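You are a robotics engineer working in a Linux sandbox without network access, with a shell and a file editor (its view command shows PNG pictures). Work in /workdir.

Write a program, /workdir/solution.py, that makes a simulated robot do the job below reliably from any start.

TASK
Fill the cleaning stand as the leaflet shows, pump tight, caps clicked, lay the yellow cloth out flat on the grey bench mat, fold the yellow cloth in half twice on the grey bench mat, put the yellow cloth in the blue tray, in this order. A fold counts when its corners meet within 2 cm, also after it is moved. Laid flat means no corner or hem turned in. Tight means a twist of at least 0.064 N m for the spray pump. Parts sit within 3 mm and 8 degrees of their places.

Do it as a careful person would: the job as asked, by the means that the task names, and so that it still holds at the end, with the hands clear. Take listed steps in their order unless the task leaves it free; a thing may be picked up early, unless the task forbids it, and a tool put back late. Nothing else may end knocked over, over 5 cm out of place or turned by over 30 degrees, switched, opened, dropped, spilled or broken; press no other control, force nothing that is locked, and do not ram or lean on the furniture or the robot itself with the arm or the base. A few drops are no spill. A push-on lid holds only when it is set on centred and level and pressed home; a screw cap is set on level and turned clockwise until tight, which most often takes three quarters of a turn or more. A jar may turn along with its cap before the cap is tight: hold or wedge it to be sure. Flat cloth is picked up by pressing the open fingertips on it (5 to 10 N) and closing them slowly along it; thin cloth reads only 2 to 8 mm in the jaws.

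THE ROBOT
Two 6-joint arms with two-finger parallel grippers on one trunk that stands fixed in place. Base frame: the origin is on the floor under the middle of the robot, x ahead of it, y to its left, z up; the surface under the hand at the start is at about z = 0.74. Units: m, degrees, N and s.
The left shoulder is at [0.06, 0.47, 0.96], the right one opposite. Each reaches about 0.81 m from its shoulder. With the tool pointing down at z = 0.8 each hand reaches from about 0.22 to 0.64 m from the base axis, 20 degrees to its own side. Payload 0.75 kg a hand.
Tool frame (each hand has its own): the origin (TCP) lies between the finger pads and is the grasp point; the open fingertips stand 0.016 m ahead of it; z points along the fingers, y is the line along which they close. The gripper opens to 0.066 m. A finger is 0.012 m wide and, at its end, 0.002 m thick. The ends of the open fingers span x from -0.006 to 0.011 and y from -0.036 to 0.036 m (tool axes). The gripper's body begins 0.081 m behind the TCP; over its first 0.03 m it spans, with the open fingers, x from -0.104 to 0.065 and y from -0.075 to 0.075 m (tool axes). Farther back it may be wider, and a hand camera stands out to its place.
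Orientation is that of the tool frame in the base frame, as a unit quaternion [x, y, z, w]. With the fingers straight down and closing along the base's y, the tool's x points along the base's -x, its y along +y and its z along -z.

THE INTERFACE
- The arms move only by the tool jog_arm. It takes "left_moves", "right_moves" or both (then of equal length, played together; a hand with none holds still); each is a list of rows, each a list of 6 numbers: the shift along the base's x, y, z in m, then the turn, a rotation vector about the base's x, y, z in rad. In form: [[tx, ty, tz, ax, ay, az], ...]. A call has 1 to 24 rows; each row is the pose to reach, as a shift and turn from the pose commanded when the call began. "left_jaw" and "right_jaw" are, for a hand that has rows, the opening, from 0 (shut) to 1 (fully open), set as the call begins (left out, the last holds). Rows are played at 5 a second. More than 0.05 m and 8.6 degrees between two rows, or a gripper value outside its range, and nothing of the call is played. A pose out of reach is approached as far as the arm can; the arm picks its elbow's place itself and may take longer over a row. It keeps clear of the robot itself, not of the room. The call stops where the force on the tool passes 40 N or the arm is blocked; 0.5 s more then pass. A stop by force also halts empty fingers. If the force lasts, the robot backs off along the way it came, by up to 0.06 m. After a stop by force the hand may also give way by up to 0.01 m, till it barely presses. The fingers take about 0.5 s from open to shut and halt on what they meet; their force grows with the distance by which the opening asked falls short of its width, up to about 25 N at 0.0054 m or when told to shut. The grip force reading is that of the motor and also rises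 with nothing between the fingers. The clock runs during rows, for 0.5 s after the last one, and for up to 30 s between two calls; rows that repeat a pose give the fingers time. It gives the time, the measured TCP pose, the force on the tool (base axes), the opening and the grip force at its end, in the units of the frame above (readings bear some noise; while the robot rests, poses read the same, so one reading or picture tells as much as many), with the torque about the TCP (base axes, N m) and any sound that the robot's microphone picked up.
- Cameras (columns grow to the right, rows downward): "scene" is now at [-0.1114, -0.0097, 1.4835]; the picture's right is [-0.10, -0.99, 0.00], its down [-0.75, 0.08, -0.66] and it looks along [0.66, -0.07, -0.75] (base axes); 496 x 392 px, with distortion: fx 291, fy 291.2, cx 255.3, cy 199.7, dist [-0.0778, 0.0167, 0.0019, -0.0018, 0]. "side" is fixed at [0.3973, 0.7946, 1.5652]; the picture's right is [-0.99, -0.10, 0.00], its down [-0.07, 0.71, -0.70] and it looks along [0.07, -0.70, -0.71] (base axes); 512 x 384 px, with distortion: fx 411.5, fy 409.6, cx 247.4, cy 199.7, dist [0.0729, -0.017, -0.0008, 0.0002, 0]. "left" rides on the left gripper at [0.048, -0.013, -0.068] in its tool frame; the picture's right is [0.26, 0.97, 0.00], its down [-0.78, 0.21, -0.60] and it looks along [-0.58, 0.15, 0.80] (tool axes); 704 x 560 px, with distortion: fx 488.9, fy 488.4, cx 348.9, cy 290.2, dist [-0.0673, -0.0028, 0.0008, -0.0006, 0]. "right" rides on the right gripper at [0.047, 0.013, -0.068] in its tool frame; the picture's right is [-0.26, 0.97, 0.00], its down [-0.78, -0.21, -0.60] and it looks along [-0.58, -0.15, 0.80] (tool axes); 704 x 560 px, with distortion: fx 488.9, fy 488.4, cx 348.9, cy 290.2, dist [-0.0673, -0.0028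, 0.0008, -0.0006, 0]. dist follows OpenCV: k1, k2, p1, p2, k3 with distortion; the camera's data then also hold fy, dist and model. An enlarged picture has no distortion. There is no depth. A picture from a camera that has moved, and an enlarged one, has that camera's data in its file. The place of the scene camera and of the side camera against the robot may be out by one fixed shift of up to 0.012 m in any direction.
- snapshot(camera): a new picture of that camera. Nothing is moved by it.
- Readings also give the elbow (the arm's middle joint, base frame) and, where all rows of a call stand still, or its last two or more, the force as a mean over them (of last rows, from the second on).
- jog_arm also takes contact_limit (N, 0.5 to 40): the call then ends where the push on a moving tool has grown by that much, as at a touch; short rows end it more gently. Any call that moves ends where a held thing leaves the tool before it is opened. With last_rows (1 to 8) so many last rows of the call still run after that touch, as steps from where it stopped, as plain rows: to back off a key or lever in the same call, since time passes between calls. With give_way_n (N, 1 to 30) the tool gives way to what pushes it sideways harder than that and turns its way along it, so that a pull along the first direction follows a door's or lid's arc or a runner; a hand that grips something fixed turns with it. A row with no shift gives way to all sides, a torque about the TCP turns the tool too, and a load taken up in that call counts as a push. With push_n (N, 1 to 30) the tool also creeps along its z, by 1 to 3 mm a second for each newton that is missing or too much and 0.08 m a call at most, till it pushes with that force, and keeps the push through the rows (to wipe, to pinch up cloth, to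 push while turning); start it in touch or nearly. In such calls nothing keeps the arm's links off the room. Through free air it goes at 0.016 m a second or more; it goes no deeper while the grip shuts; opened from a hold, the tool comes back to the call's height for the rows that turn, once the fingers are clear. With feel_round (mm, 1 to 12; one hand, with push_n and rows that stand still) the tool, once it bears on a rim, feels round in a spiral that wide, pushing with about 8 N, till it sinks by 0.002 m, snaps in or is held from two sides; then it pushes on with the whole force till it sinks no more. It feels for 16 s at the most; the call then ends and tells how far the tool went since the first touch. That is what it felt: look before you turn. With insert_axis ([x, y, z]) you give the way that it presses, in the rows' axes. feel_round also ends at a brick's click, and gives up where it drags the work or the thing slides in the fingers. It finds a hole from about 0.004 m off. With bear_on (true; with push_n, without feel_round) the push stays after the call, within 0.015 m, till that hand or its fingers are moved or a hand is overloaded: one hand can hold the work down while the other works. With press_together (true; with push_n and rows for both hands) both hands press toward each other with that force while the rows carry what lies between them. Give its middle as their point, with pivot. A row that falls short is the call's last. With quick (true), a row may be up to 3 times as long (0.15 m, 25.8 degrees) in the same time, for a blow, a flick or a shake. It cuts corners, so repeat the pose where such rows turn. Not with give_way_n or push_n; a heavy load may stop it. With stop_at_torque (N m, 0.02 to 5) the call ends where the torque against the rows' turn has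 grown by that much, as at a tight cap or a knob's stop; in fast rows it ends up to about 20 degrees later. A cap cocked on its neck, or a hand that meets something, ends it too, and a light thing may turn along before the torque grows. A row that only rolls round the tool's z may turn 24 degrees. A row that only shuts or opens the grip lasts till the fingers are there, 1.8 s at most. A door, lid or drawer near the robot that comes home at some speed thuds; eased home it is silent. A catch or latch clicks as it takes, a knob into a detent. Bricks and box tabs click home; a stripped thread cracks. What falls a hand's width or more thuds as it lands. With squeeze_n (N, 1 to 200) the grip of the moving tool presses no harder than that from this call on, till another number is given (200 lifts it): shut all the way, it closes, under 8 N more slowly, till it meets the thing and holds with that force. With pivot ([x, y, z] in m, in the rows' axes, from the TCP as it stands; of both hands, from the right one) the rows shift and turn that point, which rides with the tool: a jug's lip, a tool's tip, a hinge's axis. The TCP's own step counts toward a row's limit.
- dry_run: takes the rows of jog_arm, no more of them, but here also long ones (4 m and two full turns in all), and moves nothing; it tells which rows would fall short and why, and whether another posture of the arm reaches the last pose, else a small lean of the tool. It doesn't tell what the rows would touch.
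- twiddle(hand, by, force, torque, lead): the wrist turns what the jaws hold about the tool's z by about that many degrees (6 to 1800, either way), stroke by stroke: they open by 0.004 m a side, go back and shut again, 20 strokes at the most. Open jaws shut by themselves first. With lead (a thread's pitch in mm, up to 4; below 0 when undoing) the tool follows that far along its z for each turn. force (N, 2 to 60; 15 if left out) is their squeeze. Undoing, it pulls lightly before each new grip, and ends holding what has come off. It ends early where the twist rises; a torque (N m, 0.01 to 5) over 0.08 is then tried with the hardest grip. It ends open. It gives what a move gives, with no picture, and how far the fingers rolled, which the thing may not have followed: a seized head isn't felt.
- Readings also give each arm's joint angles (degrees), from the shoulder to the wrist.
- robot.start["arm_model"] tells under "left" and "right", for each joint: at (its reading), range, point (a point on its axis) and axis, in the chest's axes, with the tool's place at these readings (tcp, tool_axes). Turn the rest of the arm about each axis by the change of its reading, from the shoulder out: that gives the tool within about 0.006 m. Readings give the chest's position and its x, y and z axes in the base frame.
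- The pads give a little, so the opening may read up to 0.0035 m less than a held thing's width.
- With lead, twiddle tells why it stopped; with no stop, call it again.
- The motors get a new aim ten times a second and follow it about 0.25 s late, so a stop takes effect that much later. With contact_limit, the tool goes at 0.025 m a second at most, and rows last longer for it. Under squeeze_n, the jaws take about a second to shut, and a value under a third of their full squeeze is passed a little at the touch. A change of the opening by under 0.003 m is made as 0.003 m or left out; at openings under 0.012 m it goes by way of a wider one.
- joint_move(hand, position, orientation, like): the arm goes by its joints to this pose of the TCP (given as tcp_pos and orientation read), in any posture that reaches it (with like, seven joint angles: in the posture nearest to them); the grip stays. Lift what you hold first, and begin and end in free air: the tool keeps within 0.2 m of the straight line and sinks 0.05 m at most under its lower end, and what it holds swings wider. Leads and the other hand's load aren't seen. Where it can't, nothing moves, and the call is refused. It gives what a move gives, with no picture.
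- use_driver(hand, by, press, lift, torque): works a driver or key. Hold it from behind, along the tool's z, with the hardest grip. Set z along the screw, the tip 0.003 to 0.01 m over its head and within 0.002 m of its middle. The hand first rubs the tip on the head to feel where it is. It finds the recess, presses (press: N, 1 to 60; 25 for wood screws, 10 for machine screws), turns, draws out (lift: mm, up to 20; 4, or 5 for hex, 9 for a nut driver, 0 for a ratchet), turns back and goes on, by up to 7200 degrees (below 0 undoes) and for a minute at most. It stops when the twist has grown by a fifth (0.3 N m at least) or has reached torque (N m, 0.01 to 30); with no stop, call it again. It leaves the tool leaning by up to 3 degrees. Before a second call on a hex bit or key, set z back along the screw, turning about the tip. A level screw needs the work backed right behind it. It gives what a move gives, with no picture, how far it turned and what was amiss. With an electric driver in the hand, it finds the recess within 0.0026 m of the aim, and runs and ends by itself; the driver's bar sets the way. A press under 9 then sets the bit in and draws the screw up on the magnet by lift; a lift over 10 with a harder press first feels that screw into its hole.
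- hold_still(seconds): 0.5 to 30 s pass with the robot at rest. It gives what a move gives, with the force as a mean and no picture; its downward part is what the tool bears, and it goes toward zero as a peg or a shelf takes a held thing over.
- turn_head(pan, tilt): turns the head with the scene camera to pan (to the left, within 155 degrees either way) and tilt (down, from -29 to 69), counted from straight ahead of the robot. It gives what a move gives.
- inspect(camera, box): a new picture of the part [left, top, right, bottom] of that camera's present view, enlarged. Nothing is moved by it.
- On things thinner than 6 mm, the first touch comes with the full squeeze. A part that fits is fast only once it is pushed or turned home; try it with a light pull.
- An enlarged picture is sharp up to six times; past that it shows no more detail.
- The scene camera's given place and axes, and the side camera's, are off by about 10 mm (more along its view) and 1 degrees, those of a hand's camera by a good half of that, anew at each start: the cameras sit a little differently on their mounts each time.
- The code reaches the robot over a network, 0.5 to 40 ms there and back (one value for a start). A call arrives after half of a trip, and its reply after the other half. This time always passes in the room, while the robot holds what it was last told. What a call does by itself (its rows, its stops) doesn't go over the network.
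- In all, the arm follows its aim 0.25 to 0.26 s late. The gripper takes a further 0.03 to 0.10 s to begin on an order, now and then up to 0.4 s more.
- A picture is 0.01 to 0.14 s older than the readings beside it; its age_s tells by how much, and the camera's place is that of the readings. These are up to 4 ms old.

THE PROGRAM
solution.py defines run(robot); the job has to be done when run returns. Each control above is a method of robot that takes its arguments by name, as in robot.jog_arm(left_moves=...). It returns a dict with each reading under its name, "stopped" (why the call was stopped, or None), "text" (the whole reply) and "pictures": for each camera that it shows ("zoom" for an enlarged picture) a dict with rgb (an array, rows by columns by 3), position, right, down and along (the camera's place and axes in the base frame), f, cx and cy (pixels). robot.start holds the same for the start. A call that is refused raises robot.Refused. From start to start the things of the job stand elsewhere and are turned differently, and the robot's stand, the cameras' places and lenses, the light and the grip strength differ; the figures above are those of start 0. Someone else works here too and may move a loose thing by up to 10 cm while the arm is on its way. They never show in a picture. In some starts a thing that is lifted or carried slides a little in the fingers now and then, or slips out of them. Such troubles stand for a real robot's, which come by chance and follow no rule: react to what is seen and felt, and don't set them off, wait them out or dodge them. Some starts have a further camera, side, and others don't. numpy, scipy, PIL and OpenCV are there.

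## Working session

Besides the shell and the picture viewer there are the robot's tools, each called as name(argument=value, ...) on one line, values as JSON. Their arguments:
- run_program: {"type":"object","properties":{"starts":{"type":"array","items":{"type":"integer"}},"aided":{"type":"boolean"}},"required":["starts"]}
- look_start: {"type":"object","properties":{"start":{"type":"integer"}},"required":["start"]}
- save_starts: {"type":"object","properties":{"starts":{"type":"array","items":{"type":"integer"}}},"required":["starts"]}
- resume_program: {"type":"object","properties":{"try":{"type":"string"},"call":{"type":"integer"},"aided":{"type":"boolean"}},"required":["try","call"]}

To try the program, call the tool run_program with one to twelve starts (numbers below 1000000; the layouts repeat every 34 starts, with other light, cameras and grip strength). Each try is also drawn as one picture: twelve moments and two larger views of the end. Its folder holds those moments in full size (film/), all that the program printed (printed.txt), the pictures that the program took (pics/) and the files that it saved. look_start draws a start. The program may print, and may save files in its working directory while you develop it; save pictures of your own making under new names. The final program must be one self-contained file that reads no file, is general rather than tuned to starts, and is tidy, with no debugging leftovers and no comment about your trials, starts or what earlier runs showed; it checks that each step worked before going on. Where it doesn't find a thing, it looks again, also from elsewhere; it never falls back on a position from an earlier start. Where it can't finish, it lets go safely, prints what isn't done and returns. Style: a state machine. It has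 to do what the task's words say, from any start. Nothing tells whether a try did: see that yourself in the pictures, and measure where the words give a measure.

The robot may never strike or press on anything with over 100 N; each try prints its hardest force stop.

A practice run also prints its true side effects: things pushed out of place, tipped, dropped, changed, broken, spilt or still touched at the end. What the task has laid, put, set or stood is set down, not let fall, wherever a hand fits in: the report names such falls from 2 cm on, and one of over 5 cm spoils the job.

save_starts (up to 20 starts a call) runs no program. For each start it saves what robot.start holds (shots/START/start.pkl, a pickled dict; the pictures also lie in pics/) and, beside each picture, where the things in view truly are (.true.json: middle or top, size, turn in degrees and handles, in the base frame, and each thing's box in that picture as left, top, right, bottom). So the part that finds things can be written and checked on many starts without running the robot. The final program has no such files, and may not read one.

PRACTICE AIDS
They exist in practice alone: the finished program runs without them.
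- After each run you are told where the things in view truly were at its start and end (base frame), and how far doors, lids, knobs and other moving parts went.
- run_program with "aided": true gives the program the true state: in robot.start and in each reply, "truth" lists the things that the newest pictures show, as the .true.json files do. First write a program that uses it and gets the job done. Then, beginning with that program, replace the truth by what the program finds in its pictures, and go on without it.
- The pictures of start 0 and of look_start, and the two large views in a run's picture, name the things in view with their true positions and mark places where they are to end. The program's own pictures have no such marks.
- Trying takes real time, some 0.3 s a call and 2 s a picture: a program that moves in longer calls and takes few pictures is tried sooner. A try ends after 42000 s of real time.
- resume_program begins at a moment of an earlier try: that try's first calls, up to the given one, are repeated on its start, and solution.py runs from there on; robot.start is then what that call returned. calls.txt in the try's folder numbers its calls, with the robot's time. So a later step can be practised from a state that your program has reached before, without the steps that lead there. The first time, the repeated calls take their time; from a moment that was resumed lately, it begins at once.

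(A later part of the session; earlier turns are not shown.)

```bash
cd /workdir/dev; cat > t_tw2.py <<'E'
import glob,re,numpy as np,sys
np.set_printoptions(precision=2,suppress=True,linewidth=220)
free=[];tight=[]
for d in sorted(glob.glob('/workdir/runs/02[1-48]_start*')+glob.glob('/workdir/runs/03[5-9]_start*')+glob.glob('/workdir/runs/04*_start*')):
    N=open(d+'/notes.txt').read()
    M=re.findall(r'twisted (\d+) (\S+) .*\n.*TRUE twist Tz \S+ lag (\S+) pump (\S+) bottle (\S+) rel (\S+) z (\S+) (\S+)',N)
    if not M: continue
    A=np.array(M,float); prev=None; out=[]
    for k,a in enumerate(A):
        if k:
            steps=a[0]-A[k-1,0] if a[0]>A[k-1,0] else a[0]-1; moved=-((a[5]-A[k-1,5]+180)%360-180); bot=-((a[4]-A[k-1,4]+180)%360-180)
            end=abs((a[5]-A[-1,5]+180)%360-180)<4 and (a[6]-a[7])<0.0185
            if end and moved<0.3*steps*8: tight.append((a[0],a[1],a[2])); out.append('%d:%.2f'%(a[0],a[1])+('b%d'%bot if abs(bot)>3 else ''))
            elif moved>0.7*steps*8: free.append((a[0],a[1],a[2]))
    print(d[14:],' '.join(out))
free,tight=np.array(free),np.array(tight)
for lo in range(0,42,4):
    f=free[(free[:,0]>lo)&(free[:,0]<=lo+4)]; t=tight[(tight[:,0]>lo)&(tight[:,0]<=lo+4)]
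    print(lo,'free',len(f),np.percentile(f[:,1],[5,50,95,100]) if len(f) else '','tight',len(t),np.percentile(t[:,1],[0,5,50,95]) if len(t) else '','lag',np.percentile(f[:,2],[50,95]) if len(f) else '',np.percentile(t[:,2],[5,50]) if len(t) else '')
E
python3 t_tw2.py; sed -n '/def wedging/,/def twist/p;/def screwing_stroke/,/def wedging/p' ../parts/p75_stand.py | head -50
```

```text
021_start112 3:0.16b-4 5:0.41
021_start39 5:0.06b25 10:0.16 12:0.18 3:0.06b18 6:0.14b21 8:0.07b4 11:0.16 13:0.26 3:0.11b8 6:0.09b17 9:0.08 12:0.12 3:0.08b14 6:0.11b23 9:0.12b18 12:0.06 15:0.17 17:0.11 3:0.00b15 6:0.18b19 8:0.05 11:0.07 14:0.29 3:0.11b26 6:0.12b26 9:0.04b25 12:-0.01b20 15:0.02b24 18:-0.01b25 21:-0.01b13 24:0.12b20 27:0.12b22 30:0.14b6 32:0.04 35:0.19 3:0.05b15 6:0.09b22 9:0.06b23 12:0.02b24 15:-0.02b24 18:-0.02b23 21:0.01b24 24:0.07b23 27:0.05b24 30:0.14b7 32:0.17b4
021_start62 10:0.09 5:0.12b14 10:0.07b17 5:0.07b21 10:0.07b15 15:0.24 3:-0.06b16 6:0.06b22 9:0.06b13 12:0.10 15:0.12 3:0.11b13 6:0.06b17 9:0.13b13 12:0.14 15:0.17 17:0.20 3:0.01b19 6:0.02b23 9:0.04b23 12:0.02b24 15:0.05b24 18:0.01b24 21:0.05b23 24:0.06b24 27:0.14b24 30:0.15b24 32:0.09b17 35:0.03b26 38:0.02b24 41:0.06b24 3:0.00b15 6:0.07b21 9:0.04b13 12:0.14b9 14:0.20 3:-0.04b17 6:0.04b18 9:0.07b12 12:0.15b10 14:0.12 3:0.02b5 6:-0.02b22 9:0.04b24 12:-0.04b24 15:0.01b23 18:0.05b24 21:-0.01b24 24:0.08b24 27:0.13b24 30:0.12b22 33:0.16b24 35:0.05b18 38:0.29b21 40:0.04b20 41:0.07b7 3:0.01b23 6:-0.01b24 9:0.01b24 12:0.03b23 15:-0.02b23 18:0.02b24 21:0.04b25 24:0.09b23 27:0.14b23 30:0.17b24 32:0.19b15 3:-0.01b22 6:-0.00b24 9:0.06b24 12:0.01b23 15:-0.06b23 18:0.01b24 21:-0.01b24 24:0.08b24 27:0.05b24 30:0.21b20 32:0.15b17 3:0.09b15 6:0.06b18 9:0.13b11 12:0.14 3:0.09b17 6:0.03b21 9:0.09b19 12:0.15 14:0.15
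021_start66 8:0.18b20 10:0.05b15 13:0.08b23 16:0.15b21 18:0.05 20:0.10 5:0.02b39 10:0.03b42 15:0.21b38 17:0.08b6 19:0.06b14 5:0.24b5 7:0.32b7 3:0.01b17 6:0.06b17 9:0.01b24 12:0.08b23 15:0.11b21 18:0.12b7 19:0.14 3:0.13b6 6:0.09b27 9:0.08b29 12:0.11b24 15:0.12b23 18:0.17b14 19:0.11 5:0.22b33 7:0.09b4 12:0.02b35 17:0.07b30 20:0.17b15 5:0.10b31 10:0.04b30 15:0.17b34 17:0.07 20:0.06b16 5:0.14b9 7:0.27 3:0.01 6:0.04b23 9:0.05b25 12:0.13b24 15:0.18b14 17:0.05 20:0.05 3:0.04b17 6:0.20b4 8:0.25 3:0.21b5 5:0.34
021_start87 17:0.18 3:0.13b7 6:0.06b10 3:0.12b16 6:0.05 9:0.08 3:0.11b8 6:0.07b11 9:0.09b9 3:0.09b6 6:0.01 9:0.04 3:0.01b5 6:0.07 9:0.14 3:0.11b17 6:0.09b4 9:0.12 3:0.02b10 6:0.12 3:0.13b15 6:0.10b10 9:0.09 3:0.11b16 6:0.07b8 9:0.05 3:0.06b14 6:0.06b15 9:0.10 12:0.18 3:0.08b13 6:0.09b15 9:0.10b8 12:0.15 3:0.06b14 6:0.05b11 9:0.06 12:0.12
021_start91 20:0.22 22:0.02b13 27:0.16b40 29:0.14b15 34:0.15b11 3:0.15b10 5:0.07b5 8:0.09 3:0.03b15 6:0.00b24 9:0.11b10 12:0.07 3:0.01b-5 6:0.07b4 9:-0.06b-4 3:-0.03b16 6:0.04b19 9:0.15 11:0.11 14:0.19 3:0.04b17 6:-0.03b12 9:0.12 12:0.09 15:0.22 3:0.10 6:0.07b27 9:0.09b13 12:0.04b19 15:0.01b4 18:0.06b18 21:0.04b27 24:0.08b24 27:0.14b22 29:0.16b16
021_start97 10:0.00b34 15:0.07b38 20:0.10b35 23:0.13 5:0.18b31 7:0.15 3:-0.02b4 6:-0.01b17 9:-0.02b23 12:0.03b30 15:0.06b24 18:0.13b24 21:0.18b25 23:0.06b15 3:0.06b22 6:-0.02b23 9:-0.01b24 12:0.04b25 15:0.07b24 18:0.17b22 20:0.06b7 23:0.04b23 5:0.07b6 10:0.16 12:0.25 3:0.14b4 5:0.09b15 8:0.09b5 11:0.01b20 14:0.05b23 17:0.13b20 20:0.06b24 23:0.12b8 5:0.20b27 7:0.03b11 12:0.03b39 17:0.13b34 5:0.12b62 10:0.08b33 15:0.07b44 20:0.11b40 23:0.08b25 5:0.15b16 7:0.21 3:0.01b7 6:0.01b24 9:-0.02b24 12:0.04b24 15:0.03b24 18:0.10b22 21:0.02b25 23:0.06b17 3:0.03b21 6:-0.01b22 9:0.03b24 12:0.02b26 15:0.04b23 18:0.15b23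 20:0.18b16 3:-0.04b11 6:-0.01b24 9:0.03b23 12:0.09b23 15:0.11b24 18:0.13b19 21:0.08b24 23:0.11b9 3:0.04b-7 6:0.24b7 8:0.22 3:-0.00b29 6:0.04b22 9:-0.02b25 12:0.08b24 15:0.05b27 18:0.19b22 20:0.04b14 23:0.01b29 3:0.01b23 6:0.10b22 9:0.14b4 11:0.08b14 14:0.06b23 17:0.12b21 20:0.10b23 23:0.09b5 3:0.04b20 6:0.19b7 8:0.17 3:0.06b13 6:-0.00b24 9:0.01b24 12:-0.01b24 15:0.13b23 18:0.11b22 21:0.21b23 23:0.10b5 3:0.07b19 6:0.22 8:0.18
    def screwing_stroke(self, grip):
        """The longest clockwise run of tool poses over the pump's collar that is clear; they lean where the arm falls short."""
        collar, runs = self.bench.things["spray pump"].point(grip.height), []
        for lean in range(0, 11, 2):
            leaning = turn(np.cross(UP, unit(at_height(SHOULDER["left"] - collar, 0))) * lean * DEG)
            tools = [Pose(collar, leaning @ rot_z(-yaw)) * UNTURNED.shifted(-UP * grip.height) * grip.held.inverse()
                     for yaw in np.arange(0, 2 * np.pi, STROKE_STEP)]
            clear = [all(within_reach("left", pose, bend * DEG)
                         and self.bench.arm_room("left", pose, grip.opening(0.014), ["spray pump", "spray bottle"]) > 0.003
                         for pose, bend in ((tool, 24), (tool * HOVER, 14))) for tool in tools]
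            for fits, run in itertools.groupby(zip(clear * 2, tools * 2), key=lambda pair: pair[0]):
                run = [tool for _, tool in run]
                if fits and len(run) > 7:
                    runs.append((len(run) - 5 * lean, run))
        if not runs:
            raise Trouble("the hand has no room to turn the pump")
        return max(runs, key=lambda run: run[0])[1]

    def wedging(self, q, collar):
    def wedging(self, q, collar):
        """How the joints have to be led aside at these angles, for one finger to jam the bottle in its hole.

        The shoulder and the elbow take no part: their friction holds them, and it would swamp the force reading.
        """
        tool, slopes = self.cell.calibration.tool_pose(self.hand, q), jacobian(self.hand, q)[:3]
        side, drift = unit(at_height(tool.R[:, 1], 0)), tool.world(collar) - self.arm.pose.world(collar)
        lead = COMPLIANCE * (self.wedge * side @ slopes) * [1, 0, 0, 1, 1, 0]
        lead[3:5] += np.linalg.lstsq(slopes[:2, 3:5], (side * BOTTLE_PLAY - drift)[:2], rcond=None)[0]
        return lead

    def twist(self, grip, count):Traceback (most recent call last):
  File "/workdir/dev/t_tw2.py", line 5, in <module>
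    N=open(d+'/notes.txt').read()
      ~~~~^^^^^^^^^^^^^^^^
FileNotFoundError: [Errno 2] No such file or directory: '/workdir/runs/022_start112/notes.txt'
```

```bash
cd /workdir; wc -l parts/*; ls dev | head -200 | tr '\n' ' '
```

```text
   210 parts/p00_base.py
    66 parts/p10_kin.py
    82 parts/p20_body.py
   179 parts/p30_calib.py
    61 parts/p31_fingers.py
   205 parts/p40_arm.py
   258 parts/p50_shapes.py
   151 parts/p55_things.py
   192 parts/p60_see.py
   212 parts/p65_bench.py
   149 parts/p70_plan.py
    41 parts/p72_mover.py
   364 parts/p75_stand.py
   121 parts/p80_outline.py
   660 parts/p85_cloth.py
   206 parts/p90_job.py
  3157 total
__pycache__ build.py dv.py e1.py e10.py e11.py e12.py e13.py e14.py e15.py e16.py e17.py e18.py e2.py e3.py e4.py e5.py e6.py e7.py e8.py e9.py e_cloth.py e_common.py e_probe.py e_res.py ed.py fit1.py fit2.py harness.py kin.py lib0.py mk.py mock.py mock2.py mock3.py mock4.py mont.py pics.sh replay.py sfm.py t_a.py t_acc.py t_acts.py t_bite.py t_blow.py t_cal.py t_caught.py t_cl.py t_cl0.py t_cl1.py t_col.py t_cor.py t_cplan.py t_cr.py t_cr2.py t_cr3.py t_crease.py t_design.py t_det.py t_dump.py t_ev.py t_exp.py t_f.py t_f2.py t_f2p.py t_f2v.py t_fing.py t_fing2.py t_fit.py t_fit2.py t_fit3.py t_fit4.py t_fit5.py t_gap.py t_grip.py t_guess.py t_hem.py t_hem2.py t_hist.py t_inc.py t_ins.py t_ins2.py t_ins3.py t_insp.py t_judge.py t_k.py t_land.py t_lay.py t_lf.py t_log.py t_moved.py t_np.py t_oor.py t_out.py t_p2.py t_p3.py t_part.py t_pk.py t_plan.py t_prof.py t_prof2.py t_prof3.py t_prof4.py t_q.py t_r8.py t_room.py t_rs.py t_seq.py t_sg.py t_sg2.py t_sight.py t_sp.py t_sq.py t_stat.py t_stow.py t_stroke.py t_surv.py t_sv.py t_tau.py t_tk.py t_tr.py t_tr2.py t_tray.py t_tw.py t_tw2.py t_tz.py t_view.py t_x.py t_y.py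 t_z.py tab.py tn.py variants.json 
```

```bash
cd /workdir; cat parts/p85_cloth.py | head -420
```

```text
# ---------------------------------------------------------------- holding the cloth

TIP = Pose(FINGERTIP, np.eye(3))
PEEK = Pose([0.028, 0, -0.09], np.eye(3))
# How far a hand with the cloth in it may lean outward from its shoulder and sideways, the least first.
LEANS = sorted(itertools.product(np.arange(-24, 77, 4) * DEG, np.arange(-32, 33, 8) * DEG),
               key=lambda lean: np.hypot(lean[0], 1.5 * lean[1]))
SIDE = {"left": 1, "right": -1}
AHEAD, LEFT = np.eye(3)[:2]
LEAST_GAP, GOOD_GAP = 0.036, 0.06  # between the two arms
PINCH_STEP = {1: 0.003, 2: 0.013, 4: 0.015}  # by how much the finger on so many layers stands higher than the one beside them


def cheapest(planner, options):
    """The plan, without its cost, for the best of the options; the planner raises Trouble where it finds none."""
    plans = []
    for option in options:
        with suppress(Trouble):
            plans.append(planner(*option))
    if not plans:
        raise Trouble("the cloth is out of reach")
    return min(plans, key=lambda plan: plan[0])[1:]


def gap_between(points, others):
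    return min(cKDTree(points).query(others, distance_upper_bound=GOOD_GAP)[0].min(), GOOD_GAP)


def patch(corner, first, second):
    """Points all over the parallelogram that two sides span from a corner."""
    shares = np.linspace(0, 1, 16)
    return (corner + shares[:, None, None] * first + shares[:, None] * second).reshape(-1, 3)


class Pinch:
    """A hold on a hem: one fingertip starts just outside it, the other one a bite inside."""

    def __init__(self, hem, inward, bite, layers=1, gap=0.008):
        self.inward, self.layers, self.opening, self.step = inward, layers, bite + gap, PINCH_STEP[layers]
        self.spot = at_height(hem + inward * (bite - self.opening / 2), TABLE)
        self.tool, self.yaw, self.pinned = None, 0.0, None
        self.flap, self.beside = bite, 0.0

    def tool_at(self, yaw, tilt):
        """The tool with its open fingertips on the table, the outer one lower by the cloth's thickness."""
        R = tool_down(yaw, tilt)
        R = turn(np.cross(self.closing(R), UP) * self.step / self.opening) @ R
        return Pose(at_height(self.spot - R @ FINGERTIP, TABLE + fingertip_drop(R, self.opening)), R)

    def closing(self, R):
        """The way from the outer finger to the inner one."""
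        return R[:, 1] * np.sign(R[:, 1] @ self.inward)

    def leaning(self, lean):
        """The tool's axes with its body that far over the cloth."""
        return turn(np.cross(UP, self.inward) * (self.step / self.opening + lean)) @ self.tool.R

    def shift(self, shift):
        self.spot, self.tool = self.spot + at_height(shift, 0), self.tool.shifted(at_height(shift, 0))


class Holder(Mover):
    """Takes hold of the cloth, carries it and lets it go."""

    def __init__(self, bench):
        super().__init__(bench)
        self.holding = []

    def look(self, layers=1):
        """The cloth's whole outline, with the hands out of the way."""
        self.park()
        rough = Outline(self.cell.view("scene"))
        view = self.cell.view("scene", rough.points, 0.04)
        self.bench.mark_cloth([view])
        return Outline(view, layers)

    def tip(self, hand):
        return self.cell.arms[hand].pose * TIP

    def arms_gap(self, poses, width):
        """How far the arms keep from each other, truly or as the robot reckons it from its readings."""
        if len(poses) < 2:
            return np.inf
        read = {hand: forward(hand, self.cell.calibration.joints_for(hand, poses[hand])) for hand in HANDS}
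        return min(gap_between(*(arm_skin(hand, both[hand], width) for hand in HANDS)) for both in (poses, read))

    def closing_room(self, tool, opening):
        """How far the line along which the fingertips close keeps from the things."""
        return self.bench.room(tool.world(FINGERTIP + np.outer(np.linspace(-0.5, 0.5, 9) * opening, LEFT)), ["cloth"]).min()

    def ways_to(self, hand, pinch, most_skew, end):
        """Costs, yaws and tool poses for a pinch, the plainest first; end is a place and a turn for the wrist to get to."""
        ways = [(abs(tilt) + abs(skew) * 45 / max(most_skew, 45), bearing(pinch.inward) + (skew + flip) * DEG, tilt * DEG)
                for skew in range(-most_skew, most_skew + 1, 15) for flip in (-90, 90) for tilt in range(-30, 46, 5)]
        for cost, yaw, tilt in sorted(ways):
            tool = pinch.tool_at(yaw, tilt)
            if (all(within_reach(hand, pose, 20 * DEG) for pose in (tool, tool * PEEK))
                    and self.closing_room(tool, pinch.opening) > 0.012):
                first = inverse(hand, tool)[5]
                last = inverse(hand, Pose(end[0], tool_down(yaw + end[1])))[5] if end else first
                if not end or abs(last) < 150 * DEG and abs(last - first) < np.pi:
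                    room = self.bench.arm_room(hand, tool, pinch.opening, ["cloth"])
                    if room > 0.001 and self.bench.arm_room(hand, tool * PEEK, JAW_SPAN, ["cloth"]) > 0.008:
                        yield cost + posture_cost(hand, tool) + abs(last) / DEG / 10 + 15 * (room < 0.005), yaw, tool

    def plan_pinches(self, pinches, most_skew, ends=None):
        """Give the pinches the best tool poses that go together; returns what they cost."""
        ways = [[(*way, arm_skin(hand, way[2], pinch.opening)) for way in itertools.islice(
            self.ways_to(hand, pinch, most_skew, ends and ends[hand]), 8 if len(pinches) == 1 else 60)]
            for hand, pinch in pinches.items()]
        best = np.inf, None
        for choice in sorted(itertools.product(*ways), key=lambda choice: sum(way[0] for way in choice)):
            cost = sum(way[0] for way in choice)
            if cost < best[0] and (len(choice) == 1 or gap_between(choice[0][3], choice[1][3]) > LEAST_GAP):
                gap = min(self.arms_gap({hand: way[2] * back for hand, way in zip(pinches, choice)}, width)
                          for back, width in ((UNTURNED, 0.045), (PEEK, JAW_SPAN)))
                cost += 1.5 * max(GOOD_GAP - gap, 0) / MM
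                best = (cost, choice) if gap > LEAST_GAP and cost < best[0] else best
        if not best[1]:
            raise Trouble("the cloth is out of reach")
        for pinch, way in zip(pinches.values(), best[1]):
            pinch.yaw, pinch.tool = way[1:3]
        return best[0]

    def held_at(self, hand, tip, R):
        """The tool with its fingertips there that leans least from R, within reach and clear of the things."""
        outward = unit(at_height(tip - SHOULDER[hand], 0))
        for out, aside in LEANS:
            pose = Pose(tip, turn(np.cross(outward, UP) * out + outward * aside) @ R) * TIP.inverse()
            roll, pitch = inverse(hand, pose)[3:5]
            if (within_reach(hand, pose, 22 * DEG) and abs(roll) < 70 * DEG and 23 * DEG < pitch < 116 * DEG
                    and self.bench.arm_room(hand, pose, 0.025, ["cloth"]) > 0.003):
                return pose
        raise Trouble(f"the {hand} hand cannot hold the cloth where it has to")

    def shifted_hold(self, hand, shift):
        """The tool with its fingertips shifted from where they are, or as near to that as the arm gets."""
        tip = self.tip(hand).shifted(shift)
        try:
            return self.held_at(hand, tip.p, tip.R)
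        except Trouble:
            return pulled_in(hand, tip * TIP.inverse())

    def posed(self, pinches, tips, turning=0.0, lean=None):
        """Tool poses that have the pinched spots at these places, turned by that much; two hands lean apart.

        The hands are upright; with a lean over the cloth, they keep the sideways lean of the pinch instead.
        """
        middle = np.mean(list(tips.values()), 0)
        axes = {hand: tool_down(pinch.yaw) if lean is None else pinch.leaning(lean) for hand, pinch in pinches.items()}
        for apart in (12, 24, 36) if lean is None else (0, 8, 16):
            poses = {hand: self.held_at(hand, tips[hand], turn(np.cross(unit(middle - tips[hand]), UP) * apart * DEG)
                                        @ rot_z(turning) @ R) for hand, R in axes.items()}
            if self.arms_gap(poses, 0.02) > LEAST_GAP:
                return poses
        raise Trouble("the hands would come too near each other")

    def sweep(self, waypoints, step=0.03):
        """Lead the fingertips straight from one set of tool poses to the next, and check that they keep the cloth."""
        if not waypoints:
            return
        arms = self.cell.arms
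        paths = {hand: [arms[hand].pose] for hand in waypoints[0]}
        for poses in waypoints:
            legs = {hand: (path[-1] * TIP, poses[hand] * TIP) for hand, path in paths.items()}
            shares = max((eased(start.offset_to(end), step) for start, end in legs.values()), key=len)
            for hand, (start, end) in legs.items():
                paths[hand] += [start.toward(end, share) * TIP.inverse() for share in shares]
        self.cell.follow({hand: path[1:] for hand, path in paths.items()})
        note("  swept", [(hand, (arms[hand].pose.p - path[-1].p) * 1e3, arms[hand].width) for hand, path in paths.items()])
        if any(arms[hand].width < 0.0008 for hand in self.holding):
            raise Trouble("the cloth has slipped out of the fingers")

    def peek(self, pinches):
        """Go above the pinches with open fingers; returns the outline that each hand's camera sees."""
        self.park(set(HANDS) - set(pinches))
        self.travel({hand: pinch.tool * PEEK for hand, pinch in pinches.items()}, JAW_SPAN)
        return {hand: Outline(self.cell.view(hand), pinch.layers) for hand, pinch in pinches.items()}

    def take(self, pinches):
        """Press the open fingertips on the cloth, close them along it and lift it a little."""
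        cell, arms = self.cell, self.cell.arms
        if min(self.closing_room(pinch.tool, pinch.opening) for pinch in pinches.values()) < 0.008:
            raise Trouble("the fingers would catch more than the cloth")
        above = {z: {hand: pinch.tool.shifted(UP * z * MM) for hand, pinch in pinches.items()} for z in (70, 35, 20, 1)}
        cell.move_both(above[70], 0.03, {hand: pinch.opening for hand, pinch in pinches.items()}, squeeze_n=200)
        self.sweep([above[20]], 0.02)
        self.sweep([above[1]], 0.008)
        self.press_down(pinches)
        for hand, pinch in pinches.items():
            pinch.pinned = self.tip(hand).p + pinch.closing(arms[hand].pose.R) * arms[hand].width / 2
        self.holding = list(pinches)
        self.close_slowly(pinches)
        note("  pinched", [(hand, (arms[hand].pose.p - pinches[hand].tool.p) * 1e3, arms[hand].width) for hand in pinches])
        self.sweep([above[35]], 0.015)
        for hand in pinches:
            if not arms[hand].anchored:
                cell.anchor(hand, arms[hand].pose.shifted(UP * 0.015))
        probe("taken")

    def press_down(self, pinches):
        """Push harder, a few newtons at a time, till the fingertips are down and sink no more."""
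        arms, pressing = self.cell.arms, list(pinches)
        for _ in range(4):
            before = {hand: arms[hand].pose.p[2] for hand in pressing}
            self.cell.play({hand: [arms[hand].aim + arms[hand].pushing(-UP * 4)] for hand in pressing})
            note("  press", [(hand, (arms[hand].pose.p - pinches[hand].tool.p) * 1e3, arms[hand].force) for hand in pressing])
            pressing = [hand for hand in pressing if arms[hand].force[2] < 12
                        and not before[hand] - 0.0015 < arms[hand].pose.p[2] < pinches[hand].tool.p[2] + 0.002]
            if not pressing:
                break

    def close_slowly(self, pinches):
        for share in (0.65, 0.3, 0):
            self.cell.grip({hand: pinch.opening * share for hand, pinch in pinches.items()}, 1 if share else 2)

    def let_go(self, outward=np.zeros(3)):
        """Open the fingers, ease them off the held hem that way, and open them wide before they rise."""
        hands, self.holding = self.holding, []
        for wider, shift in ((0.024, outward * 0.006 + UP * 0.014), (0.022, UP * 0.055)):
            self.cell.grip({hand: self.cell.arms[hand].width + wider for hand in hands}, 2, squeeze_n=200)
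            self.sweep([{hand: self.shifted_hold(hand, shift) for hand in hands}], 0.02)

    def put_down(self):
        """Lower whatever is held of the cloth, and let go of it."""
        hands, self.holding = [hand for hand in self.holding if self.cell.arms[hand].width > 0.0008], []
        if hands:
            self.sweep([{hand: self.shifted_hold(hand, UP * (TABLE + 0.03 - self.tip(hand).p[2])) for hand in hands}])
            self.holding = hands
            self.let_go()


# ---------------------------------------------------------------- spreading the cloth

BITE, BESIDE = 0.035, 0.016
HANGING, HALF_HEM = CLOTH_SIDE - BITE, 0.13
# The way of a single held corner, from the work place: high enough for the cloth to hang free, then down to its near left.
TRAIL = np.array([[0.15, 0, 0.42], [0.24, -0.12, 0.4], [0.18, -0.05, 0.27], [0.035, 0.125, 0.014]])


def turning_to_square(left, right):
    """How far two corners have to be turned to lie side by side."""
    return wrap(np.pi / 2 - bearing(left.place - right.place))


def laying_line(start, end, hanging):
    """Distances along the table and heights through which a hanging cloth is laid down taut, with a drag at first."""
    slack = max(start - end - hanging - 0.02, 0)
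    return [(start, hanging + 0.002), (start - 0.028, hanging - 0.01), (start - slack - 0.06, hanging - 0.04),
            (end + 0.06, 0.06), (end, 0.014)]


class Spreader(Holder):
    """Gets the cloth flat by hanging it from two corners, or by drawing one corner out."""

    def __init__(self, bench):
        super().__init__(bench)
        self.chance = np.random.default_rng(0)
        self.best_area, self.vain_hangs, self.last_held = 0.0, 0, []

    def near_edge(self):
        """How near to the robot the cloth may lie on the mat."""
        return max(self.bench.mat_point(0.008, 0)[0], PLATFORM_EDGE[0] + 0.085)

    def crowding(self, points):
        """How much the things crowd a cloth that covers these points."""
        return sum(max(0, 1 - thing.distance(points + UP * 0.01).min() / 0.04) ** 2 for thing in self.bench.others())

    def work_place(self):
        """The middle of the near hem, for a cloth that lies clear of the things and near to both hands."""
        square = patch(-LEFT * CLOTH_SIDE / 2, AHEAD * CLOTH_SIDE, LEFT * CLOTH_SIDE)
        near, tray = self.near_edge(), self.bench.things["tray"].pose.p
        places = [np.array([near + x, tray[1] + y, TABLE]) for x in (0, 0.01) for y in np.arange(0.24, 0.42, 0.005)]
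        return min(places, key=lambda place: self.crowding(square + place) + abs(place[1]) - place[0])

    def is_spent(self, corner):
        return any(length(at_height(corner.place - spot, 0)) < 0.07 for spot in self.last_held)

    def choices(self, outline, place, stuck):
        """The corners and pairs of corners by which to take the cloth, each with its worth; any spot of the outline may do."""
        spots = [Corner(outline.points, outline.shown, index) for index in range(0, len(outline.points), 20)]
        trust = {corner: (0.1 + 0.9 * corner.quality) * (0.35 if self.is_spent(corner) else 1) for corner in outline.corners}
        trust.update(dict.fromkeys(spots, 0.02))
        astray = ramp(length(outline.points.mean(0) - place - AHEAD * CLOTH_SIDE / 2), 0.08, 0.16)
        singles, pairs = [(0.00001, (spot,)) for spot in spots], []
        for corner in outline.corners:
            pull = at_height(place + LEFT * HALF_HEM - corner.place, 0)
            gain = astray * ramp(length(pull), 0.03, 0.1) * (1 - 0.5 * unit(pull) @ corner.inward) / 6
            gain *= ramp(outline.area / CLOTH_SIDE ** 2, 0.85, 0.65)
            singles.append((trust[corner] * (1 + corner.sharpness if stuck else gain + 0.0001), (corner,)))
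        handy = ([corner for corner in trust if length(at_height(corner.place - SHOULDER[hand], 0)) < 0.69
                  and corner.place[0] > PLATFORM_EDGE[0] + 0.06] for hand in HANDS)
        for pair in itertools.product(*handy):
            gap, turning = length(pair[0].place - pair[1].place), abs(turning_to_square(*pair))
            if 0.12 < gap < 0.33 and turning < 125 * DEG:
                run = min(outline.run_between(*pair), outline.run_between(*pair[::-1]))
                ease = 1 - 0.15 * turning - (pair[0].place[0] + pair[1].place[0]) / 2 + place[0]
                like_hem = 0.5 * gap + np.exp(-((run - CLOTH_SIDE) / 0.07) ** 2)
                pairs.append((trust[pair[0]] * trust[pair[1]] * ease * like_hem, pair))
        return singles + sorted(pairs, key=lambda option: -option[0])[:30]

    def open_up(self, outline, boldness):
        """Do the likeliest thing to get the cloth flat; with more boldness, unlikelier things get their turn.

        A cloth that stays small, however often it is hung up, is stuck in itself.
        """
        area, place = outline.area / CLOTH_SIDE ** 2, self.work_place()
        if area > self.best_area + 0.05:
            self.best_area, self.vain_hangs = area, 0
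        stuck = self.vain_hangs >= (2 if area < 0.62 else 6)
        options = [(worth * np.exp(boldness * self.chance.normal()), corners)
                   for worth, corners in self.choices(outline, place, stuck)]
        for worth, corners in sorted(options, key=lambda option: -option[0]):
            try:
                pinches, waypoints = (self.plan_hang(place, *corners) if len(corners) == 2 else
                                      cheapest(self.plan_drag, [(hand, place, *corners, stuck) for hand in HANDS]))
            except Trouble:
                continue
            note("  ACTION", worth, [(c.place[:2], c.quality) for c in corners], "stuck", stuck)
            self.take_spots(outline, corners, pinches)
            self.sweep(waypoints)
            if len(corners) == 2:
                self.vain_hangs += 1
                way = self.lay_out(pinches, place, turning_to_square(*corners), not all(map(self.is_spent, corners)))
            else:
                way, self.best_area = -AHEAD, 0.0
            self.last_held = [self.tip(hand).p + way * BITE for hand in self.holding]
            self.let_go(way)
            return
        raise Trouble("no corner of the cloth is within reach")

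    def take_spots(self, outline, corners, pinches):
        """Pinch the cloth where the hands' cameras find these corners of its outline, which may stand up from the table."""
        for (hand, near), corner in zip(self.peek(pinches).items(), corners):
            tip = corner.place + corner.inward * 0.006
            seen = near.height_on_ray(outline.view.pose.p, tip)
            if seen is None:
                raise Trouble("the cloth is not where it was")
            pinches[hand].shift(seen - tip)
        self.take(pinches)

    def plan_drag(self, hand, place, corner, stuck):
        """One hand draws a corner to the near left of the work place; a stuck cloth is hung and turned on the way."""
        goal, far = place + TRAIL[-1], place + TRAIL[1] if stuck else corner.place
        turning = wrap(bearing(far - goal) - bearing(corner.inward))
        turning = wrap(2 * turning + np.pi) / 2 if stuck else np.clip(turning, -70 * DEG, 70 * DEG)
        pinches = {hand: Pinch(corner.place, corner.inward, self.chance.uniform(0.02, 0.03) if stuck else 0.044)}
        cost, spot = self.plan_pinches(pinches, 15 if stuck else 90, {hand: (goal, turning)}), pinches[hand].spot
        if stuck:
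            stations = zip([(spot + place + TRAIL[0]) / 2, *(place + TRAIL)], (0, 0.5, 1, 1, 1))
        else:
            rise = 0.03 + 0.12 * ramp(unit(goal - spot) @ corner.inward, 0, 0.7)
            stations = [(spot + (goal - spot) * share + UP * z, share) for share, z in ((0.2, rise), (0.6, rise), (1, 0))]
        return cost, pinches, [self.posed(pinches, {hand: tip}, turning * share) for tip, share in stations]

    def plan_hang(self, place, *pair):
        """Both hands lift a corner each, and bring them side by side over the work place."""
        turning, along = turning_to_square(*pair), unit(pair[0].place - pair[1].place)
        pinches = {}
        for hand, corner in zip(HANDS, pair):
            hem = corner.edges[np.argmax(corner.edges @ along * -SIDE[hand])]
            inward = np.cross(hem, UP) * np.sign(np.cross(hem, UP) @ corner.inward)
            pinches[hand] = Pinch(corner.place + (corner.inward @ hem) * hem * BESIDE * 1.4, inward, BITE)
        self.plan_pinches(pinches, 90, {hand: (place + LEFT * SIDE[hand] * 0.135, turning) for hand in HANDS})
        start, gap = (pinches["left"].spot + pinches["right"].spot) / 2, length(pinches["left"].spot - pinches["right"].spot)
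        waypoints = []
        for share, z in ((0, 0.12), (0.3, 0.2), (0.65, 0.27), (1, HANGING + 0.055)):
            middle, half = start + (place + AHEAD * 0.15 - start) * share + UP * z, (gap - max(gap - 0.19, 0) * share) / 2
            tips = {hand: middle + rot_z(turning * share) @ along * SIDE[hand] * half for hand in HANDS}
            waypoints.append(self.posed(pinches, tips, turning * share))
        self.plan_lay_away(pinches, place, half, turning)
        return pinches, waypoints

    def level_with(self, pinches, place, half, turning, ahead, z):
        """Tool poses for a hem that hangs square to the work place."""
        return self.posed(pinches, {hand: place + [ahead, SIDE[hand] * half, z] for hand in HANDS}, turning)

    def plan_lay_toward(self, pinches, place, half, turning):
        """The way on which the hanging cloth is laid down toward the robot, from as far ahead as there is room."""
        for ahead in np.arange(0.36, 0.265, -0.005):
            swept = patch(place + [0.26, -CLOTH_SIDE / 2, 0.01], AHEAD * (ahead - 0.26), LEFT * CLOTH_SIDE)
            if ahead < 0.285 or self.bench.room(swept, ["cloth", "tray"]).min() > 0.006:
                spots = [(ahead, HANGING + 0.03)] + laying_line(ahead, min(BITE, ahead - 0.28), HANGING)
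                with suppress(Trouble):
                    return [self.level_with(pinches, place, half, turning, *spot) for spot in spots]
        raise Trouble("there is no room to lay the cloth out")

    def plan_lay_away(self, pinches, place, half, turning):
        """The way on which the hanging cloth is laid down away from the robot, as far as the hands get."""
        spots = [(0.04, HANGING + 0.055)] + laying_line(0.04, -HANGING - 0.005, HANGING)
        for most in np.arange(HANGING + 0.005, 0.1, -0.025):
            with suppress(Trouble):
                return [self.level_with(pinches, place, half, turning, min(-back, most), z) for back, z in spots[::-1]][::-1]
        raise Trouble("there is no room to lay the cloth out")

    def half_gap(self):
        return length(self.tip("left").p - self.tip("right").p) / 2

    def pull_taut(self, pinches, place, turning):
        """Take the hands apart till the cloth holds them back; returns whether it did within one side's length."""
        lags = []
        for half in np.arange(self.half_gap() + 0.007, CLOTH_SIDE / 2 + 0.007, 0.007):
            self.sweep([self.level_with(pinches, place, half, turning, 0.15, HANGING + 0.055)])
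            lags.append(half - self.half_gap())
            note("  stretch", half * 2e3, self.half_gap() * 2e3)
            if lags[-1] > min(min(lags) + 0.003, 0.006):
                return True
        return False

    def lay_out(self, pinches, place, turning, fresh):
        """Pull the held hem taut and lay the cloth down; returns the way in which it was laid.

        Only a sewn hem that points at the robot is laid toward it. Anything else is laid away from it, so that the corners
        that have hung free come to hand. Corners that prove to be opposite are not laid side by side at all.
        """
        taut = self.pull_taut(pinches, place, turning)
        probe("hang")
        if not taut:
            self.cell.grip({"left": 0.04}, 2)
            self.holding = ["right"]
```

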